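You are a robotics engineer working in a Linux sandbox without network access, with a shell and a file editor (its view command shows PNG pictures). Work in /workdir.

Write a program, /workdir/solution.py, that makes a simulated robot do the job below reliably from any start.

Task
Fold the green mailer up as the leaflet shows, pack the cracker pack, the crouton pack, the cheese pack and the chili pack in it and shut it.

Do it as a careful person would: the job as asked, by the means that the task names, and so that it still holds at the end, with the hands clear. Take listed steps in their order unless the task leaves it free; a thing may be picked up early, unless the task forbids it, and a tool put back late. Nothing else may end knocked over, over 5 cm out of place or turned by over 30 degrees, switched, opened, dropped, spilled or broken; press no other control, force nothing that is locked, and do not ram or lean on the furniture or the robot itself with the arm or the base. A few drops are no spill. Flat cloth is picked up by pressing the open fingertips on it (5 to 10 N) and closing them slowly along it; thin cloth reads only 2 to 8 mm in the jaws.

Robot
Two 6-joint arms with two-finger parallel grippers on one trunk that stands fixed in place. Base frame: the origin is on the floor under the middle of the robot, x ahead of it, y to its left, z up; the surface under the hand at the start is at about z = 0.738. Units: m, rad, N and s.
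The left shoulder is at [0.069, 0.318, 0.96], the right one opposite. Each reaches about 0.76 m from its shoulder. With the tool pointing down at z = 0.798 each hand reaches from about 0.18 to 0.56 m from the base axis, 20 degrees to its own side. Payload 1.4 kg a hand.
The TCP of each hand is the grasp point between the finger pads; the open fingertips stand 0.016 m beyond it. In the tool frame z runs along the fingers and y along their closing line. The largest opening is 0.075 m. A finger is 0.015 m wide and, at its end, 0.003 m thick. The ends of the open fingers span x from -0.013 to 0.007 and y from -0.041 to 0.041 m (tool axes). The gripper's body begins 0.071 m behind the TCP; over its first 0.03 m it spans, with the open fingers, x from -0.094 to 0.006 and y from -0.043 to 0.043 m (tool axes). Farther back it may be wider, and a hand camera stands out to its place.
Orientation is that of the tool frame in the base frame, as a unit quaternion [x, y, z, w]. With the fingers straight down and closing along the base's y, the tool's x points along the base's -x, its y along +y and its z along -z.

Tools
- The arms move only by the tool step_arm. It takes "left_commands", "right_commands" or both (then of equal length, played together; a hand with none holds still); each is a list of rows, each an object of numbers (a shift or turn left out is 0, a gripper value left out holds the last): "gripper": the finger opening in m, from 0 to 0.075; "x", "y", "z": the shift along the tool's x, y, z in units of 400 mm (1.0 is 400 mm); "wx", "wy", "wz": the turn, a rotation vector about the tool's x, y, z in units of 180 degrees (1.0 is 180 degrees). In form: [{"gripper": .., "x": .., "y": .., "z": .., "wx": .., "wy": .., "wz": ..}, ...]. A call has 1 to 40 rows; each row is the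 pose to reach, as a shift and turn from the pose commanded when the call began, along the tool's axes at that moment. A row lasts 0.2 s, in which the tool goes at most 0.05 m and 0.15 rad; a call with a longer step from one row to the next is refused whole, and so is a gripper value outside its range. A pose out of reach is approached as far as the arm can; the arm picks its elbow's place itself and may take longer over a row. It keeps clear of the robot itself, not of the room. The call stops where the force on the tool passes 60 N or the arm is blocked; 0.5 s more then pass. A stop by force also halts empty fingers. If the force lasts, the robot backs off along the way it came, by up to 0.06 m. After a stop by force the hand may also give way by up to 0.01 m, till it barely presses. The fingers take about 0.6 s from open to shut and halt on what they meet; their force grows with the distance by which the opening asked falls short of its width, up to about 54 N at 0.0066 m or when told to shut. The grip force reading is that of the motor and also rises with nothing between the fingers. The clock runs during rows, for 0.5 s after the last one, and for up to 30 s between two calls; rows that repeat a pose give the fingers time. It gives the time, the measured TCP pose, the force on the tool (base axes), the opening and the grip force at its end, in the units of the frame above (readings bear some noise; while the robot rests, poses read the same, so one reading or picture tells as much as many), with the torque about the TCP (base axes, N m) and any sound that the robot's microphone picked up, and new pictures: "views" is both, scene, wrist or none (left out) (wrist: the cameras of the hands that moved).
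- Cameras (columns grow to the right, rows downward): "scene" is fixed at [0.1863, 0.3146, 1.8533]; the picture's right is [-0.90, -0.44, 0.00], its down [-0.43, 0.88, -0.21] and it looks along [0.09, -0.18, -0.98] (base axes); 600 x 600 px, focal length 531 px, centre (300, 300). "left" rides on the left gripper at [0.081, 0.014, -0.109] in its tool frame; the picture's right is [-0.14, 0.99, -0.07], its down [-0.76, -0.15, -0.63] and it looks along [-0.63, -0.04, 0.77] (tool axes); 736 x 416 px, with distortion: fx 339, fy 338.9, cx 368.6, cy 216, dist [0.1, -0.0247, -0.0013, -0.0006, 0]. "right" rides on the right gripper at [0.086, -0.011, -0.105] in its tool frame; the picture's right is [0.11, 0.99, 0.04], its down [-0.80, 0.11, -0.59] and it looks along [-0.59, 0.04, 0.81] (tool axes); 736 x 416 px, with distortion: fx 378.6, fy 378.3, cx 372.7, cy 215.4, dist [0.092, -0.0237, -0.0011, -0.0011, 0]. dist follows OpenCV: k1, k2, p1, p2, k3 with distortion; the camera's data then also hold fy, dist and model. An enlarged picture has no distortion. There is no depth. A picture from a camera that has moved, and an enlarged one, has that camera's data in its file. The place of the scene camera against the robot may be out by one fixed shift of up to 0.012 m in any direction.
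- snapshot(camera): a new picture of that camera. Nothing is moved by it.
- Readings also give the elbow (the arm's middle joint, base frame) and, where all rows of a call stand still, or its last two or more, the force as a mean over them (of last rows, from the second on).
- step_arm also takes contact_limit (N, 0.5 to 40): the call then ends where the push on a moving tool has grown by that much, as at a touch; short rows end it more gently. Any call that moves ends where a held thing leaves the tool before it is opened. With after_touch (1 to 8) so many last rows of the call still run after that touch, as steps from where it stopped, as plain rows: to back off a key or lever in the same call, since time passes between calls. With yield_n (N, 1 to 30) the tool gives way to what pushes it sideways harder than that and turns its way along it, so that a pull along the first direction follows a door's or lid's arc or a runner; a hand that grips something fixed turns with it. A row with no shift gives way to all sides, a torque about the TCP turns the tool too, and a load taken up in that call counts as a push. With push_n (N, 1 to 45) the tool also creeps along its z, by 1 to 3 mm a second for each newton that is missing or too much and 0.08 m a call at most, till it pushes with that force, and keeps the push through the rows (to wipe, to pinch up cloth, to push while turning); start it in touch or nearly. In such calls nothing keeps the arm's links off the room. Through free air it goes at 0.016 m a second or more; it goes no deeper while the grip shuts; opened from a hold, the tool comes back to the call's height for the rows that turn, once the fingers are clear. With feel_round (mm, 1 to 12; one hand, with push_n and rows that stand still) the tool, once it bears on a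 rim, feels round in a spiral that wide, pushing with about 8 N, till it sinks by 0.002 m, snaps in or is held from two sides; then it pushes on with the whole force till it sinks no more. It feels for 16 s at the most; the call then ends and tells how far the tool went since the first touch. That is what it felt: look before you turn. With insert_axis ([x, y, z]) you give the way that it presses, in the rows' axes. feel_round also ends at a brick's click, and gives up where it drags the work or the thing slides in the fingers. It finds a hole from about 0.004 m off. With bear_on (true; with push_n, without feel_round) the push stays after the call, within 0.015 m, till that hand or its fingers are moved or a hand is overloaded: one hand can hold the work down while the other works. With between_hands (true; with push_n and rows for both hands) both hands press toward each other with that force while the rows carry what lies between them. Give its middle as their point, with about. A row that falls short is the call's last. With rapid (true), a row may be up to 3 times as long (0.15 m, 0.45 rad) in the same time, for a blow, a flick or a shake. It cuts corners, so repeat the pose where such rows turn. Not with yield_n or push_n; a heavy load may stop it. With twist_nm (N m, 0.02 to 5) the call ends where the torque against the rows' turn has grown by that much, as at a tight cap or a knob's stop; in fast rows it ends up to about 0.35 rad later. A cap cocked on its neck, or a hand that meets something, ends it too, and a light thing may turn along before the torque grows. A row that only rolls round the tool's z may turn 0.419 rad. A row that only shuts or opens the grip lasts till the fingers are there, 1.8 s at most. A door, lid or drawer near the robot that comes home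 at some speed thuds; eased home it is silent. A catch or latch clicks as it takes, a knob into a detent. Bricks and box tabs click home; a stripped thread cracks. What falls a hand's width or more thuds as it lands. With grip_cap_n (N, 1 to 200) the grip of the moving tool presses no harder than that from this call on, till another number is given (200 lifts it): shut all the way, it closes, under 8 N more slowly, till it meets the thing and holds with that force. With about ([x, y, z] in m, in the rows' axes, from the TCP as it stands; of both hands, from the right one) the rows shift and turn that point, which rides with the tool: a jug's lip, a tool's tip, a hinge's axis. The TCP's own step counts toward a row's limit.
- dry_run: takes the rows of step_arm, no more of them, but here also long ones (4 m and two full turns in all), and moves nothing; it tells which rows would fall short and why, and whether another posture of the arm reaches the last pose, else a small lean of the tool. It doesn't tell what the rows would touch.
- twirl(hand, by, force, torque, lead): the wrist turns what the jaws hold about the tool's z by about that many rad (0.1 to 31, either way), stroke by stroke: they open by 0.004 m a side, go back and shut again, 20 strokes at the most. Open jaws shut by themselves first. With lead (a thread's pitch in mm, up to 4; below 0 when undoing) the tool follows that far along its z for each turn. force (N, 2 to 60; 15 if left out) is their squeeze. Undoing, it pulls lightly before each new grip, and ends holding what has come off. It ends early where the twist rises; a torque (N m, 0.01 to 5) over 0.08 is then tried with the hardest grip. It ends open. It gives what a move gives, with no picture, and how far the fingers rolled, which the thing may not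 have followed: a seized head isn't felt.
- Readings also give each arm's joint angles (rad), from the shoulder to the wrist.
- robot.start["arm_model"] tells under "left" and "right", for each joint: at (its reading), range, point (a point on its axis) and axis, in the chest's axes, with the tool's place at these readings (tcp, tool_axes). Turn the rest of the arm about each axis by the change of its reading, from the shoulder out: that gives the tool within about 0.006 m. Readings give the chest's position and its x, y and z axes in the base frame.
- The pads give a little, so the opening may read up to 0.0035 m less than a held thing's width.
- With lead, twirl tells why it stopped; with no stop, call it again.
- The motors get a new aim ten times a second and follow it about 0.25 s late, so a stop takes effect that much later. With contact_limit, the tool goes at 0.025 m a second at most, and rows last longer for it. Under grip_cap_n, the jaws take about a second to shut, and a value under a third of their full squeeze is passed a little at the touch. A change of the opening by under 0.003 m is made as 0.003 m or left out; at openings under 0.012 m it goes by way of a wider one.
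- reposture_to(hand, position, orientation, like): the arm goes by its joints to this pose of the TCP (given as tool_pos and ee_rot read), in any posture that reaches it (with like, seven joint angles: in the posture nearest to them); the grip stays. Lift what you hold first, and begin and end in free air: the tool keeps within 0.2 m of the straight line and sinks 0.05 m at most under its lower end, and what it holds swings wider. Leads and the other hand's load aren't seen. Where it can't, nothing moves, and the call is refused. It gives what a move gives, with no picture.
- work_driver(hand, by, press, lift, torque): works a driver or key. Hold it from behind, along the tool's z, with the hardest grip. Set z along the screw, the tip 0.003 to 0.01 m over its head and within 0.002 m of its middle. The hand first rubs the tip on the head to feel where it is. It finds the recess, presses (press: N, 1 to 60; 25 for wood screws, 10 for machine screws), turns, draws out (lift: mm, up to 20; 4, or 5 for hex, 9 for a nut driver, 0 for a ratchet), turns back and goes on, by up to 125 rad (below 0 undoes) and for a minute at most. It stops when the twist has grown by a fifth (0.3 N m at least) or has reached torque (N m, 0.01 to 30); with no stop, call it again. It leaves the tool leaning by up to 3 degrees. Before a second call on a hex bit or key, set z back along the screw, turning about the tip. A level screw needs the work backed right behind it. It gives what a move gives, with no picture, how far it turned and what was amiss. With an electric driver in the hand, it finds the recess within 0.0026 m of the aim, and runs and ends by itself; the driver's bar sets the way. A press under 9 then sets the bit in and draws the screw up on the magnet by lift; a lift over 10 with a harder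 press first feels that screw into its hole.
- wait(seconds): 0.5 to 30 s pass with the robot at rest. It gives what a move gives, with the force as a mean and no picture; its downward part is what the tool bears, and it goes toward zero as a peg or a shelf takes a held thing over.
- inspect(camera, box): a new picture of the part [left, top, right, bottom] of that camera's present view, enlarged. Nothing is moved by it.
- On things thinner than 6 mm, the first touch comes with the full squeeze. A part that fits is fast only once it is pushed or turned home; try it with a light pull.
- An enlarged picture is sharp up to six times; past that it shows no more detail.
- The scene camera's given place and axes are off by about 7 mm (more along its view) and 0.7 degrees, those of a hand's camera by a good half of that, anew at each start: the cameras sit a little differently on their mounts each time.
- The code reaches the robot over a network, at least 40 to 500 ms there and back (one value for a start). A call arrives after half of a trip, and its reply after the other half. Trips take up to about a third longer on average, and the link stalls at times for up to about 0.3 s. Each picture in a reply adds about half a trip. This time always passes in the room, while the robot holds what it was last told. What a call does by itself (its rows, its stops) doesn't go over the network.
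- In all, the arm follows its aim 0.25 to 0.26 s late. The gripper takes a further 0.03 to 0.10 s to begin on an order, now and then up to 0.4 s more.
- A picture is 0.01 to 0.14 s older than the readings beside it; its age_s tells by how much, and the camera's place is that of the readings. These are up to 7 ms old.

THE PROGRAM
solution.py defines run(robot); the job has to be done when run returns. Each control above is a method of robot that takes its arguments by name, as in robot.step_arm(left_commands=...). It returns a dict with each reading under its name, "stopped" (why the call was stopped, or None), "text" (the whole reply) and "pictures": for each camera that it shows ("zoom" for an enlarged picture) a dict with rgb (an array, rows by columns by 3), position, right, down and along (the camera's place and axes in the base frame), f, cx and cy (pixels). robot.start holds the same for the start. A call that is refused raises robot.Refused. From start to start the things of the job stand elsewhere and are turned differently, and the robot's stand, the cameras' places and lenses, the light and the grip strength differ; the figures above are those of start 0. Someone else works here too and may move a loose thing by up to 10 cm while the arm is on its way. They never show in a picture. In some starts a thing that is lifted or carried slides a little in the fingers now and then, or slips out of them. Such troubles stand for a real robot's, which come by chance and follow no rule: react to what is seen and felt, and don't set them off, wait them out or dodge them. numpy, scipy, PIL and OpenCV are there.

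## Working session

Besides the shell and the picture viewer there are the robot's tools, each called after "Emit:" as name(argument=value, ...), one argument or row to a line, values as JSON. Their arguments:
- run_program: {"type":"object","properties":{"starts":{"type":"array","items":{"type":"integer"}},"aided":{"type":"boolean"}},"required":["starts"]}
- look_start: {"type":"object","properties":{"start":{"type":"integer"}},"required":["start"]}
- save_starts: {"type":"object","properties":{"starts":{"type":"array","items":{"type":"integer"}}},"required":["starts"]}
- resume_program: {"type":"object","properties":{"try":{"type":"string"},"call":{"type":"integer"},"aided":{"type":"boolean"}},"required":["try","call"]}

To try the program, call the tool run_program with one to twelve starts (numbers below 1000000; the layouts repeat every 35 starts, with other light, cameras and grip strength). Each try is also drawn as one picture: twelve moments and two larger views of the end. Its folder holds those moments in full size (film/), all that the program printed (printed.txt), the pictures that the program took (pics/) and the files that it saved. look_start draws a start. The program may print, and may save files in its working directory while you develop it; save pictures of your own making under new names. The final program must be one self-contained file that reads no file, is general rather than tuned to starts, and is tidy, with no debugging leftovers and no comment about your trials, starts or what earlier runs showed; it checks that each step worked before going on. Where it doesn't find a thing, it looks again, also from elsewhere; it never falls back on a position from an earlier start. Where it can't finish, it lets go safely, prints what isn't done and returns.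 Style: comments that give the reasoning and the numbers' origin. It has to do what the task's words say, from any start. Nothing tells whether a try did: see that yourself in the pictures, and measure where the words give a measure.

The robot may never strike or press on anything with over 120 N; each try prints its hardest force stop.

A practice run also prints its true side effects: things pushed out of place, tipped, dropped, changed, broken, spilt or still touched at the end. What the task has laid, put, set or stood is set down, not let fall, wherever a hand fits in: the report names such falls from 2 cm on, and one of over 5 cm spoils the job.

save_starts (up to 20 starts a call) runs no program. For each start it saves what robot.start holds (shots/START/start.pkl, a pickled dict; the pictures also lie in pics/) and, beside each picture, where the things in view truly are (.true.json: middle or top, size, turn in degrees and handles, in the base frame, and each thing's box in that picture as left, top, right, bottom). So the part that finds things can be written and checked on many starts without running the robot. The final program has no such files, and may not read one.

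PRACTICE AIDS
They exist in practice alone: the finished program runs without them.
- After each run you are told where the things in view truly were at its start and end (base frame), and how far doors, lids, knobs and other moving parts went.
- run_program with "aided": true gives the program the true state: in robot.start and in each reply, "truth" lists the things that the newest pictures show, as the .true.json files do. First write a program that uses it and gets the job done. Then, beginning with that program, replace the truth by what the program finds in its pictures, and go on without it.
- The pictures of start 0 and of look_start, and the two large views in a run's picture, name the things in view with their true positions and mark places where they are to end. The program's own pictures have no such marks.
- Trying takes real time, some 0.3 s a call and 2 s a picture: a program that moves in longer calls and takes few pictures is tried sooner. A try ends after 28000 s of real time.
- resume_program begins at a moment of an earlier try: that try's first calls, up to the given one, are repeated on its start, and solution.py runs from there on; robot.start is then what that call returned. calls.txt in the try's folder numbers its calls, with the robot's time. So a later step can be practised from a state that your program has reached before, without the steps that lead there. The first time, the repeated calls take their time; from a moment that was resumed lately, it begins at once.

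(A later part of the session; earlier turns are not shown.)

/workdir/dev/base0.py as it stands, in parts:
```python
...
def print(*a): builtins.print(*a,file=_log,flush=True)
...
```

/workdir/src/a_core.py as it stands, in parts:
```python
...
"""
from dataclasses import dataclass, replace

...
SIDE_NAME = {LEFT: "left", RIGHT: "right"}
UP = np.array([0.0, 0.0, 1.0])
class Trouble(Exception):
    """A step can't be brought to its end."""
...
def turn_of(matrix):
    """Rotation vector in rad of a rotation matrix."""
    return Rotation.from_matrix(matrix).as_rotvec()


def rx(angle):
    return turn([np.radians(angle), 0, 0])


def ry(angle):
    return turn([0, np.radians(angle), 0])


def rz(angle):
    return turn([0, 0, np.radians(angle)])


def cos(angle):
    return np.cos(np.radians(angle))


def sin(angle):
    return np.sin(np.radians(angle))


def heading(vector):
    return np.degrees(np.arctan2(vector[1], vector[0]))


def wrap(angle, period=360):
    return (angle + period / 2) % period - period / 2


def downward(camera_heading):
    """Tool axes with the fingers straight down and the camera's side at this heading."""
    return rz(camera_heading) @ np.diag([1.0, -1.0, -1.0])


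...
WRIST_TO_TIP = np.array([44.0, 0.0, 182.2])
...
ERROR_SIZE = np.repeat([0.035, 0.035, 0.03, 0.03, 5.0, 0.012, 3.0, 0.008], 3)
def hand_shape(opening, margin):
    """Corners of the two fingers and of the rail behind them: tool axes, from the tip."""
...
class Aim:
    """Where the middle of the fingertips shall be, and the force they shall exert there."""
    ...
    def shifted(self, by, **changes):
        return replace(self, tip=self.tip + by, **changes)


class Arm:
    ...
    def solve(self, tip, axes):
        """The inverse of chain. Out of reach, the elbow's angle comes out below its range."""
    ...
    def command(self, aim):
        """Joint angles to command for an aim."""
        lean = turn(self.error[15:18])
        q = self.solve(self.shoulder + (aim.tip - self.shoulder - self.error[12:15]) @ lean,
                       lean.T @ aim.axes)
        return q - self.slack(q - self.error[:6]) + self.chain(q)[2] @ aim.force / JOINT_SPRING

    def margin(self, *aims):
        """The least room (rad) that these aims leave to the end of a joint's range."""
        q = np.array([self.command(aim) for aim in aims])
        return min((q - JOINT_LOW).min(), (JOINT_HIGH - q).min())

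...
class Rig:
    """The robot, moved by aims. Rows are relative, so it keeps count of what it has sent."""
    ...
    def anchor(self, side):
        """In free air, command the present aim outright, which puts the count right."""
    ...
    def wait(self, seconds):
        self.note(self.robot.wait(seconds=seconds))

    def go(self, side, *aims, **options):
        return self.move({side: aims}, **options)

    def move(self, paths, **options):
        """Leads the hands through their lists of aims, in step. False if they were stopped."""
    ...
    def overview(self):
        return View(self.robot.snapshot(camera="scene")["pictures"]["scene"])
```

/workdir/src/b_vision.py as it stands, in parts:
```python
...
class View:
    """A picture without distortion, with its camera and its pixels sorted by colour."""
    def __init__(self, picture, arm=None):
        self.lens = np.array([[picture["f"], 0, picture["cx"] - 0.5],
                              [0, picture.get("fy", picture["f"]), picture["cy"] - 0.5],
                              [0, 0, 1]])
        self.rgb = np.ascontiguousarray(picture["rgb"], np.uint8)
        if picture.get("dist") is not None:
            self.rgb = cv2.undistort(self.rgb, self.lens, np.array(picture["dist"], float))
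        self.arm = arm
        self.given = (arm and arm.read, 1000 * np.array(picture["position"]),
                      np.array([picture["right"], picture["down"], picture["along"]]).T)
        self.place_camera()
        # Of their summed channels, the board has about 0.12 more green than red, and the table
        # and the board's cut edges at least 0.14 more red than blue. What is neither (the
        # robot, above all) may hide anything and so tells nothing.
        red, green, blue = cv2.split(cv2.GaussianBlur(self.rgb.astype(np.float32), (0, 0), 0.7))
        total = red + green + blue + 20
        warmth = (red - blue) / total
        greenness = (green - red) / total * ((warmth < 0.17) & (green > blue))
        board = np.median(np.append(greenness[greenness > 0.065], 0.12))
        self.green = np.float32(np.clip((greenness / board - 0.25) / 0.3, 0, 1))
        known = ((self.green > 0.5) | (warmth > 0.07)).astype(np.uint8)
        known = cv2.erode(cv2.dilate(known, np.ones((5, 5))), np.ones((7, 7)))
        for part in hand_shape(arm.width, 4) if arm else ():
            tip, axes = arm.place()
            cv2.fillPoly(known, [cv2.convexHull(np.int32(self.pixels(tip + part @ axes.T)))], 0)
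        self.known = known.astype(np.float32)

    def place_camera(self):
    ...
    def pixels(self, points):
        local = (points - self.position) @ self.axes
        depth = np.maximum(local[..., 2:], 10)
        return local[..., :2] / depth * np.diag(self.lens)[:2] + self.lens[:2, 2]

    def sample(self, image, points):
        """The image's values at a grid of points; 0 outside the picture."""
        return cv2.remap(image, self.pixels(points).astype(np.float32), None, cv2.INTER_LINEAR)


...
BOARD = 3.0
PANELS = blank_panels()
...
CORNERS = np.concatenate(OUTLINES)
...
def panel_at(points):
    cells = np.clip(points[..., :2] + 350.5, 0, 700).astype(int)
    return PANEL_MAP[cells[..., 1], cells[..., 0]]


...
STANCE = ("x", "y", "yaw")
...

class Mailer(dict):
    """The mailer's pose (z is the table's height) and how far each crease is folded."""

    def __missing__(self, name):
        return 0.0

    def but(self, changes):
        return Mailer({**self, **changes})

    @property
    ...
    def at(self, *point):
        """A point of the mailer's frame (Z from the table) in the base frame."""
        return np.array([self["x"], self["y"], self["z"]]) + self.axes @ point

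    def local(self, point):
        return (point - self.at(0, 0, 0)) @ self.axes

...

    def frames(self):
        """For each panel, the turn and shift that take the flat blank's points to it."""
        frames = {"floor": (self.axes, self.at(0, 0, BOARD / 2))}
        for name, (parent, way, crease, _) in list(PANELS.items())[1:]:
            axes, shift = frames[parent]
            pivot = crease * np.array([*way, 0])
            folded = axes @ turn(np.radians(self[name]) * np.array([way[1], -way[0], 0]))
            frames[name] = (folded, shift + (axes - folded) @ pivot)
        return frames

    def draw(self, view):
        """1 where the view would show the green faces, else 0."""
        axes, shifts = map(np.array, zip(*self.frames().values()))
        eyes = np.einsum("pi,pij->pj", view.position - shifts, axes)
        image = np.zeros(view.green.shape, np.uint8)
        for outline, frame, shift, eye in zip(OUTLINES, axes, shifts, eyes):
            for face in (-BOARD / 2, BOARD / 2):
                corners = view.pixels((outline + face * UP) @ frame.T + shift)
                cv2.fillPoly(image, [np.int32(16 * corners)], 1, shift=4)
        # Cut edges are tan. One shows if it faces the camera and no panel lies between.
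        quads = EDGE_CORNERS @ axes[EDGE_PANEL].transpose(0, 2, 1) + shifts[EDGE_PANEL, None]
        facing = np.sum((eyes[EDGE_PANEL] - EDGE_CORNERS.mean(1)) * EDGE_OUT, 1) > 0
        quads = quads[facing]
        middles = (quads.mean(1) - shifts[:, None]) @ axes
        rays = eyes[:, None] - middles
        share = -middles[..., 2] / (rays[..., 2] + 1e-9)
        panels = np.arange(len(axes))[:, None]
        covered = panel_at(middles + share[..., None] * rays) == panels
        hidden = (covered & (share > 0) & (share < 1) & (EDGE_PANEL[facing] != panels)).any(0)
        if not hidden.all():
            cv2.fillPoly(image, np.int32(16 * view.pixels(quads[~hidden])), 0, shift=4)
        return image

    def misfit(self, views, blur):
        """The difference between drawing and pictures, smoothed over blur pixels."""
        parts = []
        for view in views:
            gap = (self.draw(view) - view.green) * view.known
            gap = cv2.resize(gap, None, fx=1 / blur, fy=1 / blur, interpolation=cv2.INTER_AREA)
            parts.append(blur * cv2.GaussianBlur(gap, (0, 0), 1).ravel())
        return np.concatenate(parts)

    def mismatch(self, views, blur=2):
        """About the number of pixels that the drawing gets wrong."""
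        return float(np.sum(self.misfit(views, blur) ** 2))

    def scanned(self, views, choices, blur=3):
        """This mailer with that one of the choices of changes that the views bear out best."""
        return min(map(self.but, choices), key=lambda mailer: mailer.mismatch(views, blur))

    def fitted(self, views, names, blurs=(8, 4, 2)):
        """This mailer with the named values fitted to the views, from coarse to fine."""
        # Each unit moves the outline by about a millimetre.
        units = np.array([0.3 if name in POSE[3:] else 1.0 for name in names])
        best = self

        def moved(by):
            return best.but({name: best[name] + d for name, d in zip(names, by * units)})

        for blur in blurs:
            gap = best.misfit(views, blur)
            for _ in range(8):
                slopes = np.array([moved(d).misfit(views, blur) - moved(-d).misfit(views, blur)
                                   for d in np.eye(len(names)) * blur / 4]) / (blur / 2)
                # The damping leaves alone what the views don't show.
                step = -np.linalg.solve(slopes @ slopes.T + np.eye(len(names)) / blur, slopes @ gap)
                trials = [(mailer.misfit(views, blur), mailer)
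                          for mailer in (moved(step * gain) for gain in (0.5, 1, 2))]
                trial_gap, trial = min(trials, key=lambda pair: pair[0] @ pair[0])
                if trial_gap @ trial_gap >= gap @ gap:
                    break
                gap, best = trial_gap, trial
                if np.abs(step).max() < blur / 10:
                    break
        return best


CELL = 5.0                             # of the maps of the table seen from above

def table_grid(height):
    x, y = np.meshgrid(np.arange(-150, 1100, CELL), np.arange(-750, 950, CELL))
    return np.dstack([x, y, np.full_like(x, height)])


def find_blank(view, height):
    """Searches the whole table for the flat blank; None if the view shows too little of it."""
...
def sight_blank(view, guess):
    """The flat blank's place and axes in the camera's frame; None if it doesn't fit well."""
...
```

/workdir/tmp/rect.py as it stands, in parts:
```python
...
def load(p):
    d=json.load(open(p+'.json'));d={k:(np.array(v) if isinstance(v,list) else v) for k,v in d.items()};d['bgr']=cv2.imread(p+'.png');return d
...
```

```bash
cd /workdir; cat > tmp/t3.py <<'E'
import pickle,json,time
exec(open('src/a_core.py').read()+open('src/b_vision.py').read())
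np.set_printoptions(precision=2,suppress=True,linewidth=200)
def vivid(v):
    L=np.log(cv2.GaussianBlur(v.rgb.astype(np.float32),(0,0),.7)+10);c=L[...,:2]-L[...,1:]
    wood=np.median(c[(v.known>0)&(v.green<.1)],0)
    t=np.clip(c@wood/(wood@wood),0,1.15)
    d=np.linalg.norm(c-t[...,None]*wood,axis=-1)
    return d*(v.green<.3),wood
rows=[]
for i in range(20):
    S=pickle.load(open(f'shots/{i}/start.pkl','rb'))
    T={t['name']:t for t in json.load(open(f'shots/{i}/pics/000_scene.true.json'))['things']}
    v=View(S['pictures']['scene']);d,w=vivid(v);ims=[];o=[]
    for n in('cracker','crouton','chili','cheese'):
        b=T[n+' pack'].get('box',[0,0,10,10]);u,vv=(b[0]+b[2])/2,(b[1]+b[3])/2
        a=cv2.getRectSubPix(v.rgb[...,::-1].copy(),(100,80),(u,vv));e=cv2.getRectSubPix(np.float32(d),(100,80),(u,vv))
        o.append(np.percentile(d[b[1]:b[3],b[0]:b[2]],80))
        ims+=[a,cv2.applyColorMap(np.uint8(np.clip(e/.5,0,1)*255),cv2.COLORMAP_JET)]
    rows.append(np.hstack(ims));print(i,w,np.array(o),end=' ; ')
cv2.imwrite('tmp/z.png',np.hstack([np.vstack(rows[:10]),np.vstack(rows[10:])]))
E
python3 tmp/t3.py
```

```text
0 [0.19 0.2 ] [0.82 0.67 1.14 0.74] ; 1 [0.41 0.24] [0.76 0.38 0.59 0.58] ; 2 [0.15 0.39] [0.37 0.45 0.52 0.32] ; 3 [0.28 0.09] [0.55 0.43 0.58 0.35] ; 4 [0.23 0.2 ] [0.69 0.44 0.39 0.37] ; 5 [0.39 0.12] [1.08 0.43 1.11 0.48] ; 6 [0.31 0.11] [0.98 0.72 0.76 0.29] ; 7 [0.14 0.47] [0.61 0.6  0.79 0.31] ; 8 [0.28 0.18] [0.26 0.46 0.69 0.37] ; 9 [0.22 0.4 ] [0.28 0.45 0.66 0.35] ; 10 [0.19 0.22] [0.61 0.41 0.49 0.45] ; 11 [0.25 0.26] [1.16 0.65 1.08 0.44] ; 12 [0.09 0.36] [0.31 0.52 0.66 0.33] ; 13 [0.29 0.17] [0.75 0.55 0.67 0.31] ; 14 [0.2  0.22] [0.49 0.47 0.65 0.31] ; 15 [0.16 0.27] [0.4  0.48 0.75 0.37] ; 16 [0.33 0.38] [0.3  0.45 0.67 0.26] ; 17 [0.11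 0.36] [0.3  0.53 0.89 0.29] ; 18 [0.18 0.29] [0.3  0.46 0.78 0.36] ; 19 [0.28 0.39] [0.52 0.46 0.44 0.29] ; 
```

View /workdir/tmp/z.png

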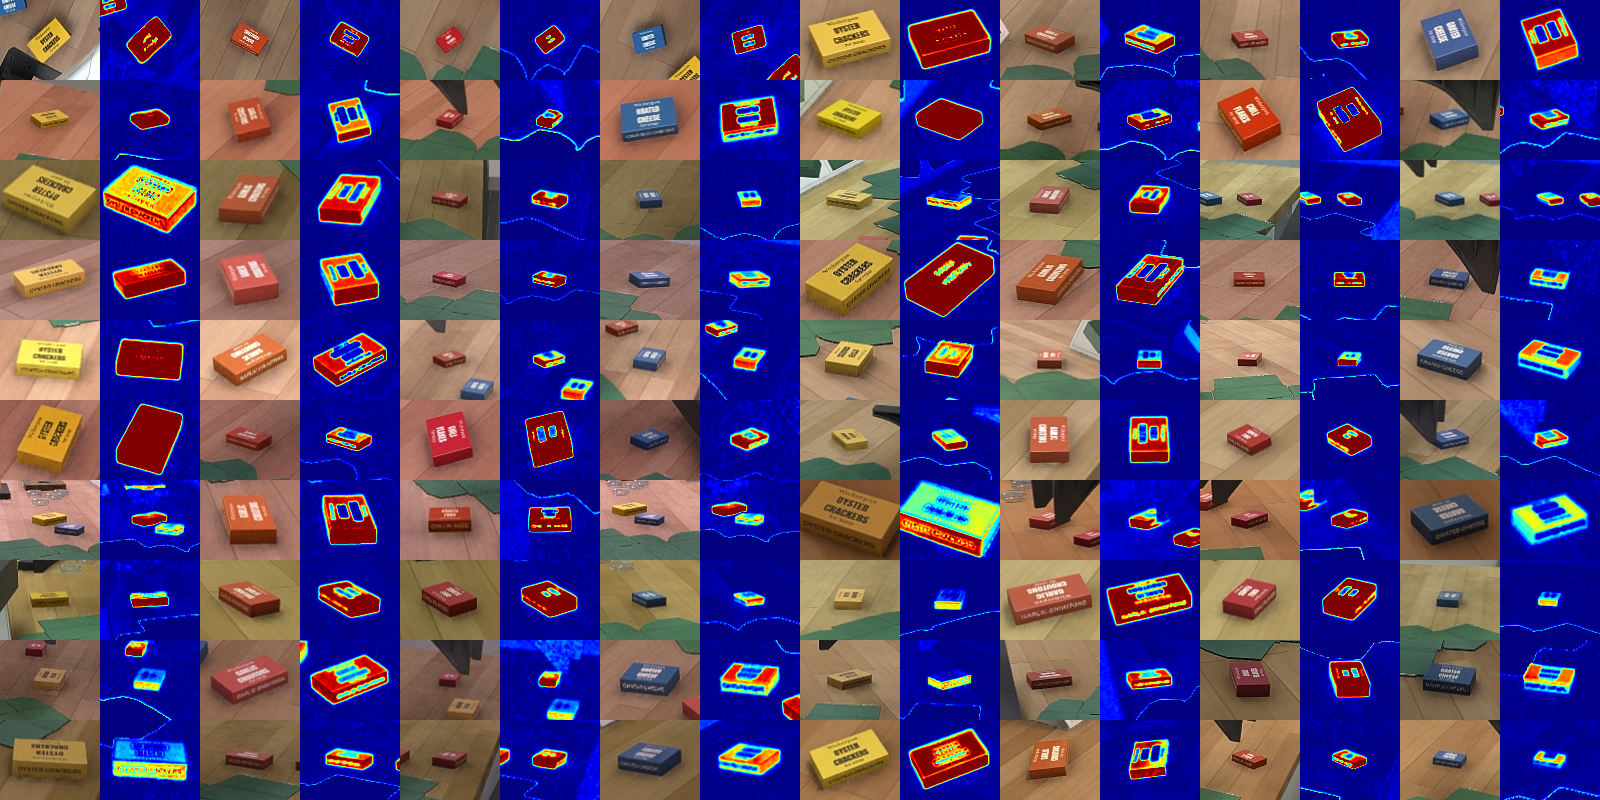

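```bash
cd /workdir; python3 - <<'E'
s=open('src/b_vision.py').read()
# split the generic fitting out of Mailer
a=s.index("    def misfit(self");b=s.index("CELL = 5.0")
generic=s[a:b];s=s[:a].rstrip()+"\n\n\n"+s[b:]
a=s.index("class Mailer(dict):");b=s.index("    def frames(self)")
head=s[a:b]
head=head.replace("class Mailer(dict):","class Thing(dict):").replace('''"""The mailer's pose (z is the table's height) and how far each crease is folded."""''','''"""The values that describe a thing (z is the table's height), found by drawing it as a
    view would show it and comparing that with the view's mask."""''').replace("return Mailer({**self","return type(self)({**self").replace("the mailer's frame","the thing's frame")
s=s[:a]+head+generic+'''class Mailer(Thing):
    """The mailer's pose and, under each panel's name, how far its crease is folded."""

'''+s[b:]
s=s.replace("view.green","view.mask").replace("self.green","self.mask").replace("This mailer with","This thing with").replace("lambda mailer: mailer.","lambda thing: thing.").replace("(mailer.misfit(views, blur), mailer)","(thing.misfit(views, blur), thing)").replace("for mailer in (moved","for thing in (moved")
s=s.replace('''    def sample(self, image, points):''','''    def spot(self, pixel, height):
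        """The point at this height that a pixel shows."""
        ray = self.axes @ np.linalg.solve(self.lens, (*pixel, 1))
        return self.position + ray * (height - self.position[2]) / min(ray[2], -1e-3)

    def tints(self):
        """Which pixels have the table's colour, and which a pack's.

        In log colour ratios, the wood, grey things and their blends lie within 0.05 of one
        line, and the packs' yellow, orange, red and blue 0.15 to 1 away from it."""
        logs = np.log(cv2.GaussianBlur(self.rgb.astype(np.float32), (0, 0), 1) + 10)
        ratios = logs[..., :2] - logs[..., 1:]
        wood = np.median(np.vstack([ratios[(self.known > 0) & (self.mask < 0.1)], [0.25, 0.25]]), 0)
        share = np.clip(ratios @ wood / (wood @ wood), 0, 1.15)
        vivid = np.linalg.norm(ratios - share[..., None] * wood, axis=-1) > 0.125
        return np.float32(share > 0.6), np.float32(vivid & (self.mask < 0.3)) * self.free

    def sample(self, image, points):''')
s=s.replace('''        for part in hand_shape(arm.width, 4) if arm else ():
            tip, axes = arm.place()
            cv2.fillPoly(known, [cv2.convexHull(np.int32(self.pixels(tip + part @ axes.T)))], 0)
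        self.known = known.astype(np.float32)
''','''        self.free = np.float32(total > 25)
        for part in hand_shape(arm.width, 4) if arm else ():
            tip, axes = arm.place()
            cv2.fillPoly(self.free, [cv2.convexHull(np.int32(self.pixels(tip + part @ axes.T)))], 0)
        self.known = known * self.free
''')
s+='''# ---------------------------------------------------------------- seeing the table and the packs

PACK_HEIGHT = 17.0                     # all four, within 2 mm


class Pack(Thing):
    """A pack lying flat, its length along its X."""

    def draw(self, view):
        corners = np.array([self.at(x * self["length"], y * self["width"], z) for x in (-0.5, 0.5)
                            for y in (-0.5, 0.5) for z in (0, PACK_HEIGHT)])
        hull = cv2.convexHull(np.int32(16 * view.pixels(corners)))
        return cv2.fillPoly(np.zeros(view.mask.shape, np.uint8), [hull], 1, shift=4)


def outlines_of(mask):
    return cv2.findContours(np.uint8(mask), cv2.RETR_EXTERNAL, cv2.CHAIN_APPROX_NONE)[0]


def pack_around(points, height):
    """The smallest pack that covers these points of the table."""
    (x, y), (a, b), yaw = cv2.minAreaRect(np.float32(points)[:, :2].copy())
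    return Pack(x=x, y=y, z=height, yaw=yaw + 90 * (b > a), length=max(a, b), width=min(a, b))


def packs_in(view, height):
    """The packs that a near view shows whole."""
    vivid = cv2.morphologyEx(view.tints()[1], cv2.MORPH_OPEN, np.ones((3, 3)))
    packs = []
    for outline in outlines_of(cv2.morphologyEx(vivid, cv2.MORPH_CLOSE, np.ones((5, 5)))):
        hull = cv2.convexHull(outline)
        pack = pack_around([view.spot(pixel, height + PACK_HEIGHT) for pixel in hull[:, 0]], height)
        if 25 < pack["width"] and pack["length"] < 130:
            blob = copy(view)
            blob.mask, blob.known = cv2.fillPoly(0 * vivid, [hull], 1), view.free
            pack = pack.fitted([blob], STANCE + ("length", "width"), (4, 2))
            if pack["width"] > pack["length"]:
                pack.update(length=pack["width"], width=pack["length"], yaw=pack["yaw"] + 90)
            if (45 < pack["length"] < 90 and 30 < pack["width"] < 58
                    and pack.mismatch([blob]) < 0.06 * blob.mask.sum()):
                packs.append(pack)
    return packs


class Table:
    """A map of the table: where it is bare, and where things of a pack's colour and size lie."""

    def __init__(self, views, blank):
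        self.grid = table_grid(blank["z"])
        total, top, vivid = np.zeros((3, *self.grid.shape[:2]))
        for view in views:
            # Steep, near views count most; the scene camera, which is uncalibrated, least.
            away = view.position - self.grid
            weight = (away[..., 2] / np.sum(away ** 2, -1) * 400) ** 2 * (1 if view.arm else 0.01)
            wood, bright = view.tints()
            total += weight * view.sample(view.free, self.grid)
            top += weight * view.sample(np.maximum(wood, bright) * view.free, self.grid)
            vivid += weight * view.sample(bright, self.grid + UP * PACK_HEIGHT / 2)
        covered = np.uint8(panel_at(blank.local(self.grid)) >= 0) | (vivid > 0.4 * total)
        self.top = cv2.morphologyEx(np.uint8(top > 0.6 * total) | covered, cv2.MORPH_CLOSE,
                                    np.ones((5, 5)))
        self.packs = []
        for outline in outlines_of(cv2.morphologyEx(np.uint8(vivid > 0.4 * total), cv2.MORPH_CLOSE,
                                                    np.ones((3, 3)))):
            pack = pack_around(self.grid[outline[:, 0, 1], outline[:, 0, 0]], blank["z"])
            near = np.linalg.norm(self.grid - pack.at(0, 0, 0), axis=-1)
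            if 20 < pack["width"] and 35 < pack["length"] < 170 and self.top[near < 70].mean() > 0.6:
                self.packs.append(pack)
                self.top[near < pack["width"] / 2] = 1
        self.find_strip(total > 0, blank)

    def find_strip(self, seen, blank):
        """The widest free strip before the robot: from the table's edge to the leaflet."""
        middle = blank.at(0, 60, 0)
        others = self.grid[seen & (cv2.morphologyEx(1 - self.top, cv2.MORPH_OPEN,
                                                    np.ones((7, 7))) > 0)]
        strips = []
        for yaw in range(-45, 46):
            ahead, aside = ((others - middle) @ rz(yaw)).T[:2]
            ahead = np.append(ahead[np.abs(aside) < 280], (-400, 500))
            near, far = ahead[ahead < 0].max(), ahead[ahead > 0].min()
            strips.append((far - near, yaw, near, far))
        _, self.yaw, near, far = max(strips)
        self.ahead = rz(self.yaw)[:, 0]
        self.edge, self.leaflet = middle @ self.ahead + (near, far)

    def room(self, points):
        """How far points lie within the table's top."""
        depth = CELL * cv2.distanceTransform(self.top, cv2.DIST_L2, 5)
        cells = np.int32((np.array(points) - self.grid[0, 0]) / CELL + 0.5)
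        return depth[cells[..., 1], cells[..., 0]]


'''
open('src/b_vision.py','w').write(s)
s=open('src/a_core.py').read()
s=s.replace("from dataclasses","from copy import copy\nfrom dataclasses")
open('src/a_core.py','w').write(s)
E
cat > src/c_setup.py <<'E'
# ---------------------------------------------------------------- getting ready

CAMERA = np.array([83.0, 0.0, -123.0])           # of a hand: tool axes, from the tip
SIGHT = 22.0       # the angle from the fingers' line at which it sees best past them
NOMINAL_TABLE = 738.0


def distance(one, other):
    return np.hypot(one["x"] - other["x"], one["y"] - other["y"])


class Bench:
    """The robot at its table: looking, calibrating, and moving the blank and the packs about."""

    def __init__(self, robot):
        self.rig = Rig(robot)
        self.arms = self.rig.arms
        self.mailer = Mailer(x=400, z=NOMINAL_TABLE, yaw=-90)    # only where to look at first
        self.table, self.batches, self.packs = None, [], []

    def outlook(self, side, target=None):
        """The hand's place out of the way, from which its camera looks at the target."""
        target = self.mailer.at(0, 0, 30) if target is None else target
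        camera = np.array([190.0, -265.0 * side, self.mailer["z"] + 310])
        ray = target - camera
        lean = np.clip(np.degrees(np.arctan2(np.hypot(*ray[:2]), -ray[2])) - SIGHT, 8, 60)
        axes = rz(np.clip(heading(ray), -80, 80)) @ ry(-lean) @ downward(180)
        return Aim(camera - axes @ CAMERA, axes, swing=True, pace=40)

    def withdraw(self, target=None, sides=(LEFT, RIGHT)):
        self.rig.move({side: [self.outlook(side, target)] for side in sides})

    def lookout(self, side, bearing):
        """A high place from which the hand's camera sweeps the table at a bearing outward."""
        axes = rz(-side * bearing) @ downward(180)
        return Aim(self.arms[side].shoulder - 215 * axes[:, 0] + 20 * UP, axes, swing=True, pace=40)

    def locate_blank(self):
        """Finds the flat blank anew, with whichever camera shows it."""
        for side, bearing in ((0, 0), (LEFT, -35), (RIGHT, -35), (LEFT, 15), (RIGHT, 15)):
            if side:
                self.rig.move({side: [self.lookout(side, bearing)], -side: [self.lookout(-side, 15)]})
            view = self.rig.view(side) if side else self.rig.overview()
            blank = find_blank(view, self.mailer["z"])
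            if blank:
                self.mailer = blank.fitted([view], STANCE)
                return
        raise Trouble("the flat mailer is nowhere to be seen")

    def sighting_places(self, side, count):
        """Places from which the hand's camera sees the blank, in postures far apart."""
        arm, dice, aims = self.arms[side], np.random.default_rng(len(self.batches)), []
        bearing = heading(self.mailer.at(0, 0, 0) - arm.shoulder)
        for lean, tilt, roll, x, y, reach in dice.uniform((-10, -45, -95, -50, 0, 250),
                                                          (40, 45, 95, 50, 90, 420), (600, 6)):
            axes = rz(bearing) @ ry(-lean) @ rx(tilt) @ downward(180 + roll)
            ray = axes @ (-sin(SIGHT), 0, cos(SIGHT))
            camera = self.mailer.at(x, y, 0) - reach * ray
            aim = Aim(camera - axes @ CAMERA, axes, swing=True, pace=40)
            wrist = aim.tip - axes @ WRIST_TO_TIP
            # Well over the table, and clear of the leaflet, the robot's chest and the other arm.
            if (ray[2] < -0.62 and aim.tip[2] > self.mailer["z"] + 90 and arm.margin(aim) > 0.1
                    and all(200 < p[0] < 580 and side * p[1] < 190 for p in (aim.tip, camera, wrist))):
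                aims.append(aim)
        postures = np.array([arm.command(aim) for aim in aims]) * (2, 2, 1.5, 1.5, 1.5, 0.7)
        chosen = [0]
        while len(chosen) < count:
            chosen.append(np.linalg.norm(postures[:, None] - postures[chosen], axis=-1).min(1).argmax())
        return [aims[i] for i in sorted(chosen, key=lambda i: postures[i, 5])]

    def calibrate(self, count):
        """Learns both arms' errors from pictures of the flat blank, which it also locates."""
        for _ in range(3):
            views = []
            for side in (LEFT, RIGHT):
                self.rig.go(-side, self.lookout(-side, 45))
                for aim in self.sighting_places(side, count):
                    self.rig.go(side, aim, aim)
                    views.append(self.rig.view(side))
            self.rig.go(RIGHT, self.lookout(RIGHT, 15))
            # The fits are made twice: the second starts so near that it can't go astray.
            for _ in range(2):
                sightings = [(view, sight_blank(view, self.mailer)) for view in views]
                batch = [(view, *seen) for view, seen in sightings if seen]
                if batch:
                    self.mailer = calibrate(list(self.arms.values()), self.batches + [batch])
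            batch = [(view, place, axes) for view, place, axes in batch
                     if np.linalg.norm(self.mailer.local(view.position + view.axes @ place)) < 4]
            # They disagree if someone has moved the blank meanwhile.
            if len(batch) >= 0.8 * len(views):
                self.batches.append(batch)
                return views
            self.locate_blank()
        raise Trouble("the hands' cameras don't agree on where the mailer lies")

    def survey(self):
        """Calibrates the arms and maps the table."""
        self.rig.move({side: [self.lookout(side, 15)] for side in self.arms})
        for side in self.arms:
            self.rig.anchor(side)
        self.locate_blank()
        self.table = Table(self.calibrate(8) + self.sweep(), self.mailer)
        self.packs = self.table.packs

    def sweep(self):
        """Views of the whole table."""
        views = []
        for bearings in ((55, -45), (15, -10), (-25, 25)):
            self.rig.move({side: [self.lookout(side, bearing)] * 2
                           for side, bearing in zip((LEFT, RIGHT), bearings)})
            views += [self.rig.view(side) for side in self.arms]
        return views + [self.rig.overview()]

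    def views(self, target=None, span=330):
        """Takes the hands out of the way; from there, their cameras' views of the target."""
        target = self.mailer.at(0, 0, 30) if target is None else target
        self.rig.move({side: [self.outlook(side, target)] * 2 for side in self.arms})
        return [self.rig.view(side) for side in self.arms]

    # ------------------------------------------------------------ laying the blank out

    def workplace(self):
        """Where the blank is best folded: between the arms, its lid away from them."""
        table, options = self.table, []
        for x in range(300, 500, 5):
            for y in range(-60, 61, 10):
                for yaw in range(-125, -54, 5):
                    blank = self.mailer.but(dict(x=x, y=y, yaw=yaw))
                    ahead = blank.at(0, 0, 0) @ table.ahead + CORNERS @ (table.ahead @ blank.axes)
                    # The floor lies on the table, and so does the fingertip before each edge
                    # that it lifts. The front edge may instead stand clear out over the table's.
                    lacks = [25 - (table.leaflet - ahead.max())]
                    lacks += [15 - (blank.at(side * a, b, 0) @ table.ahead - table.edge)
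                              for side in (LEFT, RIGHT) for a, b in ((100, -64), (255, -10))]
                    front = blank.at(0, -126, 0) @ table.ahead - table.edge
                    lacks.append(min(30 - front, front + 20))
                    options.append((20 * np.maximum(lacks, 0).sum() + abs(x - 370) + 1.5 * abs(y)
                                    + 4 * abs(yaw + 90), len(options), blank))
        return min(options)[2]

    def way_to(self, goal):
        """The blank's poses on its way to the goal, turning about its middle, off the leaflet."""
        start, poses = self.mailer, []
        swing = wrap(goal["yaw"] - start["yaw"])
        for share in np.linspace(0, 1, int(max(abs(swing) / 6, distance(start, goal) / 20)) + 2):
            pose = start.but(dict(x=0, y=0, yaw=start["yaw"] + share * swing))
            place = (1 - share) * start.at(0, 60, 0) + share * goal.at(0, 60, 0) - pose.at(0, 60, 0)
            over = ((place + CORNERS @ pose.axes.T) @ self.table.ahead).max() - self.table.leaflet
            if 0 < share < 1:
                place -= self.table.ahead * max(over + 40, 0)
            poses.append(pose.but(dict(x=place[0], y=place[1])))
        return poses

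    def slide_blank(self, poses):
        """Slides the blank through as many of the poses as one hand can, under open fingers."""
        def pressed(pose, spot, bearing):
            return pose.aim((*spot, BOARD), downward(bearing), (0, 0, -6), grip=75, pace=10)

        def merit(side, spot, bearing):
            margins = [self.arms[side].margin(pressed(pose, spot, bearing)) for pose in poses]
            count = np.argmax(np.append(margins, 0) < 0.2)
            # At its centre of mass, 60 mm toward the lid, the blank doesn't swing round.
            return count, min(margins[:count] + [0.5]) - np.hypot(spot[0], spot[1] - 60) / 300

        (count, _), side, spot, bearing = max(
            (merit(side, spot, bearing), side, spot, bearing) for side in self.arms
            for spot in ((0, 60), (0, 0), (0, 150)) for bearing in range(0, 360, 20))
        if count < 2:
            raise Trouble("the mailer lies out of reach")
        aims = [pressed(pose, spot, bearing) for pose in poses[:count]]
        self.withdraw()
        self.rig.go(side, aims[0].shifted(70 * UP, force=0 * UP, swing=True, pace=35),
                    aims[0].shifted(10 * UP, force=0 * UP, pace=20), aims[0], aims[0])
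        for before, aim in zip(aims, aims[1:]):
            # The table's friction, about 0.4 of the load, is pushed against beforehand.
            way = aim.tip - before.tip
            spin = 37.5 * np.linalg.norm(turn_of(before.axes.T @ aim.axes))
            aim.force = aim.force + 2.5 * way / (np.hypot(np.linalg.norm(way), spin) + 0.1)
        self.rig.go(side, *aims[1:])
        self.lift_off(side, 70 * UP)

    def lift_off(self, side, by):
        """Takes the force off where the hand stands, so that it flicks nothing, and leaves."""
        arm = self.arms[side]
        eased = Aim(arm.place()[0], arm.aim.axes, grip=arm.aim.grip, pace=10)
        self.rig.go(side, eased, eased.shifted(by * 0.2), eased.shifted(by, pace=30))

    def find_again(self):
        """Updates the flat blank's pose."""
        views = self.views(self.mailer.at(0, 40, 0))
        guesses = [self.mailer] + [find_blank(view, self.mailer["z"]) for view in views]
        self.mailer = min((guess.fitted(views, STANCE) for guess in guesses if guess),
                          key=lambda blank: blank.mismatch(views))

    def lay_out(self):
        """Clears the workplace of packs and slides the blank there."""
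        goal = self.workplace()
        for _ in range(8):
            self.clear_way(goal)
            self.find_again()
            if distance(self.mailer, goal) < 10 and abs(wrap(self.mailer["yaw"] - goal["yaw"])) < 3:
                break
            self.slide_blank(self.way_to(goal))
            self.find_again()
        self.calibrate(6)

    # ------------------------------------------------------------ handling the packs

    def grasps(self, pack, side, leans=(20, 10, 30)):
        """The aims that take the pack across its width, with the fingertips 5 mm off the table."""
        aims = [pack.aim((0, 0, 5), rz(end) @ ry(lean) @ downward(0), grip=75)
                for lean in leans for end in (0, 180)]
        return [aim for aim in aims if self.arms[side].margin(aim, aim.shifted(90 * UP)) > 0.1
                and (aim.tip + aim.axes @ CAMERA)[0] > 190]     # the chest reaches to x = 160

    def nearer_arm(self, pack):
        return LEFT if pack["y"] > 0 else RIGHT

    def reach_for(self, side, tip, **more):
        """An aim at this point with the fingers as steep as the arm's reach lets them be."""
        arm = self.arms[side]
        for lean in range(10, 66, 5):
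            aim = Aim(tip, rz(heading(tip - arm.shoulder)) @ ry(-lean) @ downward(180 + side * 80), **more)
            if arm.margin(aim) > 0.05:
                return aim
        raise Trouble("a pack lies out of reach")

    def sight_pack(self, pack, side):
        """Updates the pack from the hand's present view; False if that doesn't show it."""
        others = [other for other in self.packs if other is not pack]
        found = [seen for seen in packs_in(self.rig.view(side), pack["z"]) if distance(seen, pack) < 160
                 and all(distance(seen, other) > 35 for other in others)]
        if found:
            pack.update(min(found, key=lambda seen: distance(seen, pack)))
        return bool(found)

    def draw_near(self, pack, side):
        """Slides a pack that can't be gripped where it lies toward the middle of the arm's reach."""
        top = pack.at(0, 0, PACK_HEIGHT)
        way = (self.arms[side].shoulder + (380, 0, 0) - top) * (1, 1, 0)
        way /= np.linalg.norm(way)
        self.rig.go(side, self.reach_for(side, top + 15 * UP, pace=20),
                    self.reach_for(side, top, force=-4 * UP, pace=6),
                    self.reach_for(side, top + 70 * way, force=1.5 * way - 4 * UP, pace=8))
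        self.lift_off(side, 70 * UP)

    def pick(self, pack, side, suits=lambda aim: True):
        """Takes the pack up; returns the hand's aim in the pack's own frame."""
        arm = self.arms[side]
        for _ in range(10):
            grasps = [aim for aim in self.grasps(pack, side) if suits(aim)]
            over = (grasps[0].shifted(90 * UP) if grasps
                    else self.reach_for(side, pack.at(0, 0, 90)))
            self.rig.go(side, replace(over, swing=True), over)
            before = copy(pack)
            if not self.sight_pack(pack, side):
                self.withdraw(pack.at(0, 0, 0), [side])
                if not self.sight_pack(pack, side):
                    raise Trouble("a pack is no longer to be seen")
            if distance(pack, before) > 15 or abs(wrap(pack["yaw"] - before["yaw"], 180)) > 15:
                continue
            grasps = [aim for aim in self.grasps(pack, side) if suits(aim)]
            if not grasps:
                self.draw_near(pack, side)
                continue
            grasp = max(grasps, key=lambda aim: np.trace(aim.axes.T @ over.axes))
            self.rig.go(side, grasp.shifted(35 * UP, swing=True), replace(grasp, pace=10), grasp)
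            shut = replace(grasp, grip=0, pace=15)
            self.rig.go(side, shut, grip_cap_n=12)
            if abs(arm.width - pack["width"]) < 7:
                self.rig.go(side, shut.shifted(60 * UP))
                if abs(arm.width - pack["width"]) < 7:
                    return Aim(pack.local(grasp.tip), pack.axes.T @ grasp.axes)
            self.rig.go(side, replace(arm.aim, grip=75))
            self.rig.go(side, grasp.shifted(90 * UP))
        raise Trouble("a pack won't be picked up")

    def set_down(self, side, aim, opening):
        """Lowers the held pack to this aim till it bears lightly, and lets go."""
        arm = self.arms[side]
        self.rig.go(side, aim.shifted(12 * UP, pace=20), replace(aim, force=-2 * UP, pace=5))
        self.rig.go(side, replace(arm.aim, grip=opening))
        self.rig.go(side, aim.shifted(25 * UP, grip=opening, pace=10))

    def clear_way(self, goal):
        """Sets aside the packs that lie in the blank's way or where the hands will work."""
        grid = self.table.grid
        swept = np.any([panel_at(pose.local(grid)) >= 0 for pose in self.way_to(goal)[1:]], 0)
        clear = CELL * cv2.distanceTransform(np.uint8(~swept), cv2.DIST_L2, 5)
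        room = self.table.room(grid)
        for pack in sorted(self.packs, key=lambda pack: pack["x"]):
            if clear.flat[np.linalg.norm(grid - pack.at(0, 0, 0), axis=-1).argmin()] > 75:
                continue
            side = self.nearer_arm(pack)
            arm = self.arms[side]
            self.rig.go(-side, self.lookout(-side, 15))
            hold = self.pick(pack, side)
            reach = np.linalg.norm((grid - arm.shoulder)[..., :2], axis=-1)
            lacks = [100 - clear, 2 * (60 - room), 2 * (reach - 520), 2 * (290 - reach), 2 * (280 - grid[..., 0])]
            lacks += [2 * (105 - np.linalg.norm(grid - other.at(0, 0, 0), axis=-1))
                      for other in self.packs if other is not pack]
            cost = 20 * np.maximum(lacks, 0).sum(0) + np.linalg.norm(
                grid[..., :2] - (420, -330 * side), axis=-1)
            spot = grid.reshape(-1, 3)[cost.argmin()]
            yaw = heading(arm.shoulder - spot) - heading(hold.axes[:, 0])
            pack.update(x=spot[0], y=spot[1], yaw=yaw)
            aim = pack.aim(hold.tip, hold.axes)
            self.rig.go(side, aim.shifted(60 * UP, swing=True, pace=25))
            self.set_down(side, aim, 75)
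            self.rig.go(side, aim.shifted(90 * UP, grip=75))


E
cat > dev/hook.py <<'E'
# ---------------- dev hooks
import pickle, base64, zlib, builtins, time, traceback, sys
np.set_printoptions(precision=1,suppress=True,linewidth=200)
_log=open('log.txt','w')
def log(*a): builtins.print(*a,file=_log,flush=True)
ABBR=lambda n:''.join(w[0] for w in n.split())
class Proxy:
    def __init__(s,r,n=0):
        s.r=r;s.start=r.start;s.Refused=r.Refused;s.n=n;s.T={};s.fresh=[];s.take(r.start)
    def take(s,r):
        s.last=r if 'left_tool_pos' in r else s.last
        t=r.get('truth')
        if t:
            if isinstance(t,dict): t=t.get('things',t)
            for x in t: s.T[x['name']]=x
            s.fresh=[x['name'] for x in t]
    def __getattr__(s,name):
        def f(**k):
            s.n+=1
            try: r=getattr(s.r,name)(**k)
            except s.Refused as e: log('   > REFUSED',s.n,name,str(e)[:150]); raise
            s.take(r)
            if name in('step_arm','reposture_to'):
                for l in r['text'].split('\n'):
                    if l.strip() and not l.startswith(('t:','left_','right_','chest','left joints','right joints')): log('   >',s.n,l[:130])
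            return r
        return f
def truth(job,tag=''):
    T=PX.T;m=job.mailer
    o='%s #%d t=%.0f est(%.1f %.1f %.1f) '%(tag,PX.n,PX.last['t'],m['x'],m['y'],m['yaw'])
    if 'green mailer' in PX.fresh: t=T['green mailer'];o+='d(%.1f %.1f %.1f %.1f) tilt%g '%(t['centre'][0]*1000-m['x'],t['centre'][1]*1000-m['y'],t['foot_top_z'][0]*1000-m['z'],wrap(t['yaw']-m['yaw']),t['tilt'])
    for n in list(PANELS)[1:]:
        k='green mailer '+n;t=T[k]['now'] if k in PX.fresh else None
        if abs(m[n])>1 or abs(t or 0)>1: o+='%s=%s/%.0f '%(ABBR(n),'?' if t is None else '%.0f'%t,m[n])
    log(o)
def hand(job,side,tag=''):
    a=job.arms[side];p,R=a.place();m=job.mailer
    log('  ',tag,a.name[0],'tip',m.local(p),'off',(p-a.aim.tip)@m.axes,'F',np.array(PX.last[a.name+'_ft_force'])@m.axes,'w %.1f'%a.width)
def zoom(job,P=(0,0,40),size=380):
    if not hasattr(job,'_cam'): job._cam=job.rig.overview()
    v=job._cam;p=job.mailer.at(*P);u=v.pixels(p);h=min(size*v.lens[0,0]/((p-v.position)@v.axes[:,2])/2,299);u=np.clip(u,h,600-h)
    PX.inspect(camera='scene',box=[int(u[0]-h),int(u[1]-h),int(u[0]+h),int(u[1]+h)])
def plain(o):
    if isinstance(o,Thing): return ('T',type(o).__name__,dict(o))
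    if isinstance(o,View): return ('O','View',dict(lens=o.lens,position=o.position,axes=o.axes))
    if isinstance(o,(Aim,Arm,Table)): return ('O',type(o).__name__,{k:plain(v) for k,v in vars(o).items() if k!='grid'})
    if isinstance(o,list): return [plain(x) for x in o]
    if isinstance(o,dict): return {k:plain(v) for k,v in o.items()}
    return o
def unplain(o):
    if isinstance(o,tuple) and len(o)==3 and isinstance(o[0],str):
        c=globals()[o[1]]
        if o[0]=='T': return c(o[2])
        x=c.__new__(c);vars(x).update(unplain(o[2]));return x
    if isinstance(o,list): return [unplain(x) for x in o]
    if isinstance(o,dict): return {k:unplain(v) for k,v in o.items()}
    return o
def check(job,name):
    job.rig.wait(.5)
    pickle.dump((PX.n,plain({k:v for k,v in vars(job).items() if k not in('rig','batches')})),open('ck_%s.pkl'%name,'wb'));truth(job,'CK '+name)
def begin(robot,cls):
    global PX
    n,d=pickle.loads(zlib.decompress(base64.b64decode(STATE))) if STATE else (0,None)
    PX=Proxy(robot,n);job=cls(PX)
    if d:
        vars(job).update(unplain(d));job.rig.arms=job.arms;job.table.grid=table_grid(job.mailer['z'])
    return job
_move=Rig.move
def _m(self,paths,**o):
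    for s,p in paths.items():
        g=[self.arms[s].margin(a) for a in p]
        if min(g)<0: log('   > LIMIT',PX.n+1,SIDE_NAME[s],np.argmin(g),np.degrees(self.arms[s].command(p[int(np.argmin(g))])),sys._getframe(2).f_code.co_name)
    return _move(self,paths,**o)
Rig.move=_m
def overlay(thing,views,name):
    ims=[]
    for v in views:
        d=thing.draw(v);x=v.rgb[...,::-1].copy();x[(d==1)&(v.mask<.5)&(v.known>0)]=(0,0,255);x[(d==0)&(v.mask>.5)&(v.known>0)]=(255,0,0);ims.append(x)
    H=max(i.shape[0] for i in ims);cv2.imwrite('ov_%03d_%s.jpg'%(PX.n,name),np.hstack([np.pad(i,((0,H-i.shape[0]),(0,0),(0,0))) for i in ims]))
def tablemap(job,goal):
    t=job.table;x=np.dstack([t.top*120]*3).astype(np.uint8)
    x[panel_at(job.mailer.local(t.grid))>=0]=(0,160,0);x[panel_at(goal.local(t.grid))>=0]+=np.uint8((100,0,0))
    a=t.grid@t.ahead;x[(abs(a-t.edge)<3)|(abs(a-t.leaflet)<3)]=(0,255,255)
    for p in job.packs: l=abs(p.local(t.grid));x[(l[...,0]<p['length']/2)&(l[...,1]<p['width']/2)]=(0,0,255)
    cv2.imwrite('map.png',x.transpose(1,0,2)[::-1,::-1])
    log('table yaw',t.yaw,'edge %.0f leaflet %.0f'%(t.edge,t.leaflet),'goal',goal['x'],goal['y'],goal['yaw'],'packs',[np.array([p[k] for k in('x','y','yaw','length','width')]).round() for p in job.packs])
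def run(robot):
    job=begin(robot,Job if 'Job' in globals() else Bench);t=time.time()
    try: main(job)
    except Exception: log(traceback.format_exc())
    log('real',round(time.time()-t),'cpu',round(time.process_time()))
E
cat > dev/build.py <<'E'
import sys,glob,base64,zlib,pickle
# build.py final | build.py exp [run checkpoint]
src=''.join(open(f).read() for f in sorted(glob.glob('src/*.py')))
if sys.argv[1]!='final':
    st=None
    if len(sys.argv)>2:
        r=glob.glob('runs/'+sys.argv[2]+'*')[0];b=open(r+'/ck_%s.pkl'%sys.argv[3],'rb').read();st=base64.b64encode(zlib.compress(b)).decode();print(r,'call',pickle.loads(b)[0])
    src+='STATE=%r\n'%st+open('dev/hook.py').read()+open('dev/%s.py'%sys.argv[1]).read()
open('solution.py','w').write(src.rstrip()+'\n');compile(src,'solution.py','exec')
E
cat > dev/f1.py <<'E'
def main(job):
    job.survey();truth(job,'survey');tablemap(job,job.workplace());check(job,'survey')
    sb=job.slide_blank;fa=job.find_again
    def f(self): fa();truth(job,'found')
    Bench.find_again=f
    job.lay_out()
    for a in job.arms.values(): log(a.error/ERROR_SIZE)
    for b in job.batches:
        E=np.array([np.r_[v.position+v.axes@p,np.degrees(turn_of(v.axes@A@(b[0][0].axes@b[0][2]).T))*10] for v,p,A in b]);log(len(b),E.std(0))
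    job.withdraw();check(job,'laid')
E
python3 dev/build.py f1
```

```text
(no output)
```

Emit:
run_program(
  starts=[10],
  aided=true,
)

```text
start 10: the program ran to its end; ended at 110 s after 62 calls; force stops 0; side effects: tb chili broken; chili pack was let fall 5 cm into its place; picture: runs/015_start10/film.png
truly, at the start (base frame, m): green mailer middle [0.348, -0.015, 0.739], turned -67.0 degrees; cracker pack middle [0.349, 0.312, 0.746], turned -150.0 degrees; green mailer inside top [0.352, -0.013, 0.74], turned -67.0 degrees; crouton pack middle [0.571, -0.16, 0.746], turned 153.0 degrees; cheese pack middle [0.519, 0.344, 0.746], turned 127.0 degrees; chili pack middle [0.295, -0.275, 0.745], turned -155.0 degrees; green mailer right outer wall middle [0.401, -0.139, 0.739], turned to 0.0 degrees (shut 90.0, open 0.0); green mailer left back ear middle [0.385, 0.141, 0.739], turned to 0.0 degrees (shut 90.0, open 0.0); green mailer right wall top middle [0.414, -0.171, 0.739], turned to 0.0 degrees (shut 90.0, open 0.0); green mailer right front ear middle [0.311, -0.17, 0.739], turned to -0.0 degrees (shut 90.0, open 0.0); green mailer right inner wall middle [0.427, -0.203, 0.739], turned to 0.0 degrees (shut 90.0, open 0.0); green mailer left wall top middle [0.282, 0.142, 0.739], turned to 0.0 degrees (shut 90.0, open 0.0); green mailer left outer wall middle [0.295, 0.11, 0.739], turned to 0.0 degrees (shut 90.0, open 0.0); green mailer left inner wall middle [0.268, 0.173, 0.739], turned to 0.0 degrees (shut 90.0, open 0.0); green mailer left lid wing middle [0.479, 0.166, 0.739], turned to 0.0 degrees (shut 90.0, open 0.0); green mailer right back ear middle [0.485, -0.096, 0.739], turned to 0.0 degrees (shut 90.0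, open 0.0)
truly, at the end (base frame, m): green mailer middle [0.348, -0.015, 0.739], turned -67.0 degrees; cracker pack middle [0.349, 0.312, 0.746], turned -150.0 degrees; green mailer inside top [0.352, -0.013, 0.74], turned -67.0 degrees; crouton pack middle [0.571, -0.16, 0.746], turned 153.0 degrees; cheese pack middle [0.519, 0.344, 0.746], turned 127.0 degrees; chili pack middle [0.294, -0.276, 0.745], turned -155.0 degrees; green mailer right front ear middle [0.311, -0.17, 0.739], turned to -0.0 degrees (shut 90.0, open 0.0); green mailer right inner wall middle [0.427, -0.203, 0.739], turned to 0.0 degrees (shut 90.0, open 0.0); green mailer right wall top middle [0.414, -0.171, 0.739], turned to 0.0 degrees (shut 90.0, open 0.0); green mailer right outer wall middle [0.401, -0.139, 0.739], turned to 0.0 degrees (shut 90.0, open 0.0); green mailer front wall middle [0.26, -0.052, 0.739], turned to 0.0 degrees (shut 90.0, open 0.0); green mailer left inner wall middle [0.268, 0.173, 0.739], turned to 0.0 degrees (shut 90.0, open 0.0); green mailer right back ear middle [0.485, -0.096, 0.739], turned to 0.0 degrees (shut 90.0, open 0.0); green mailer left wall top middle [0.282, 0.142, 0.739], turned to 0.0 degrees (shut 90.0, open 0.0); green mailer left outer wall middle [0.295, 0.11, 0.739], turned to 0.0 degrees (shut 90.0, open 0.0); green mailer left back ear middle [0.385, 0.141, 0.739], turned to 0.0 degrees (shut 90.0, open 0.0)
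truly, parts that move: green mailer right outer wall turns from 90 (shut) to 0 (open) degrees: 0 at the start, 0 to 0 on the way, 0 at the end; green mailer left back ear turns from 90 (shut) to 0 (open) degrees: 0 at the start, 0 to 0 on the way, 0 at the end; green mailer right wall top turns from 90 (shut) to 0 (open) degrees: 0 at the start, 0 to 0 on the way, 0 at the end; green mailer right front ear turns from 90 (shut) to 0 (open) degrees: -0 at the start, -0 to -0 on the way, -0 at the end; green mailer right inner wall turns from 90 (shut) to 0 (open) degrees: 0 at the start, 0 to 0 on the way, 0 at the end; green mailer left wall top turns from 90 (shut) to 0 (open) degrees: 0 at the start, 0 to 0 on the way, 0 at the end; green mailer left outer wall turns from 90 (shut) to 0 (open) degrees: 0 at the start, 0 to 0 on the way, 0 at the end; green mailer left inner wall turns from 90 (shut) to 0 (open) degrees: 0 at the start, 0 to 0 on the way, 0 at the end
```

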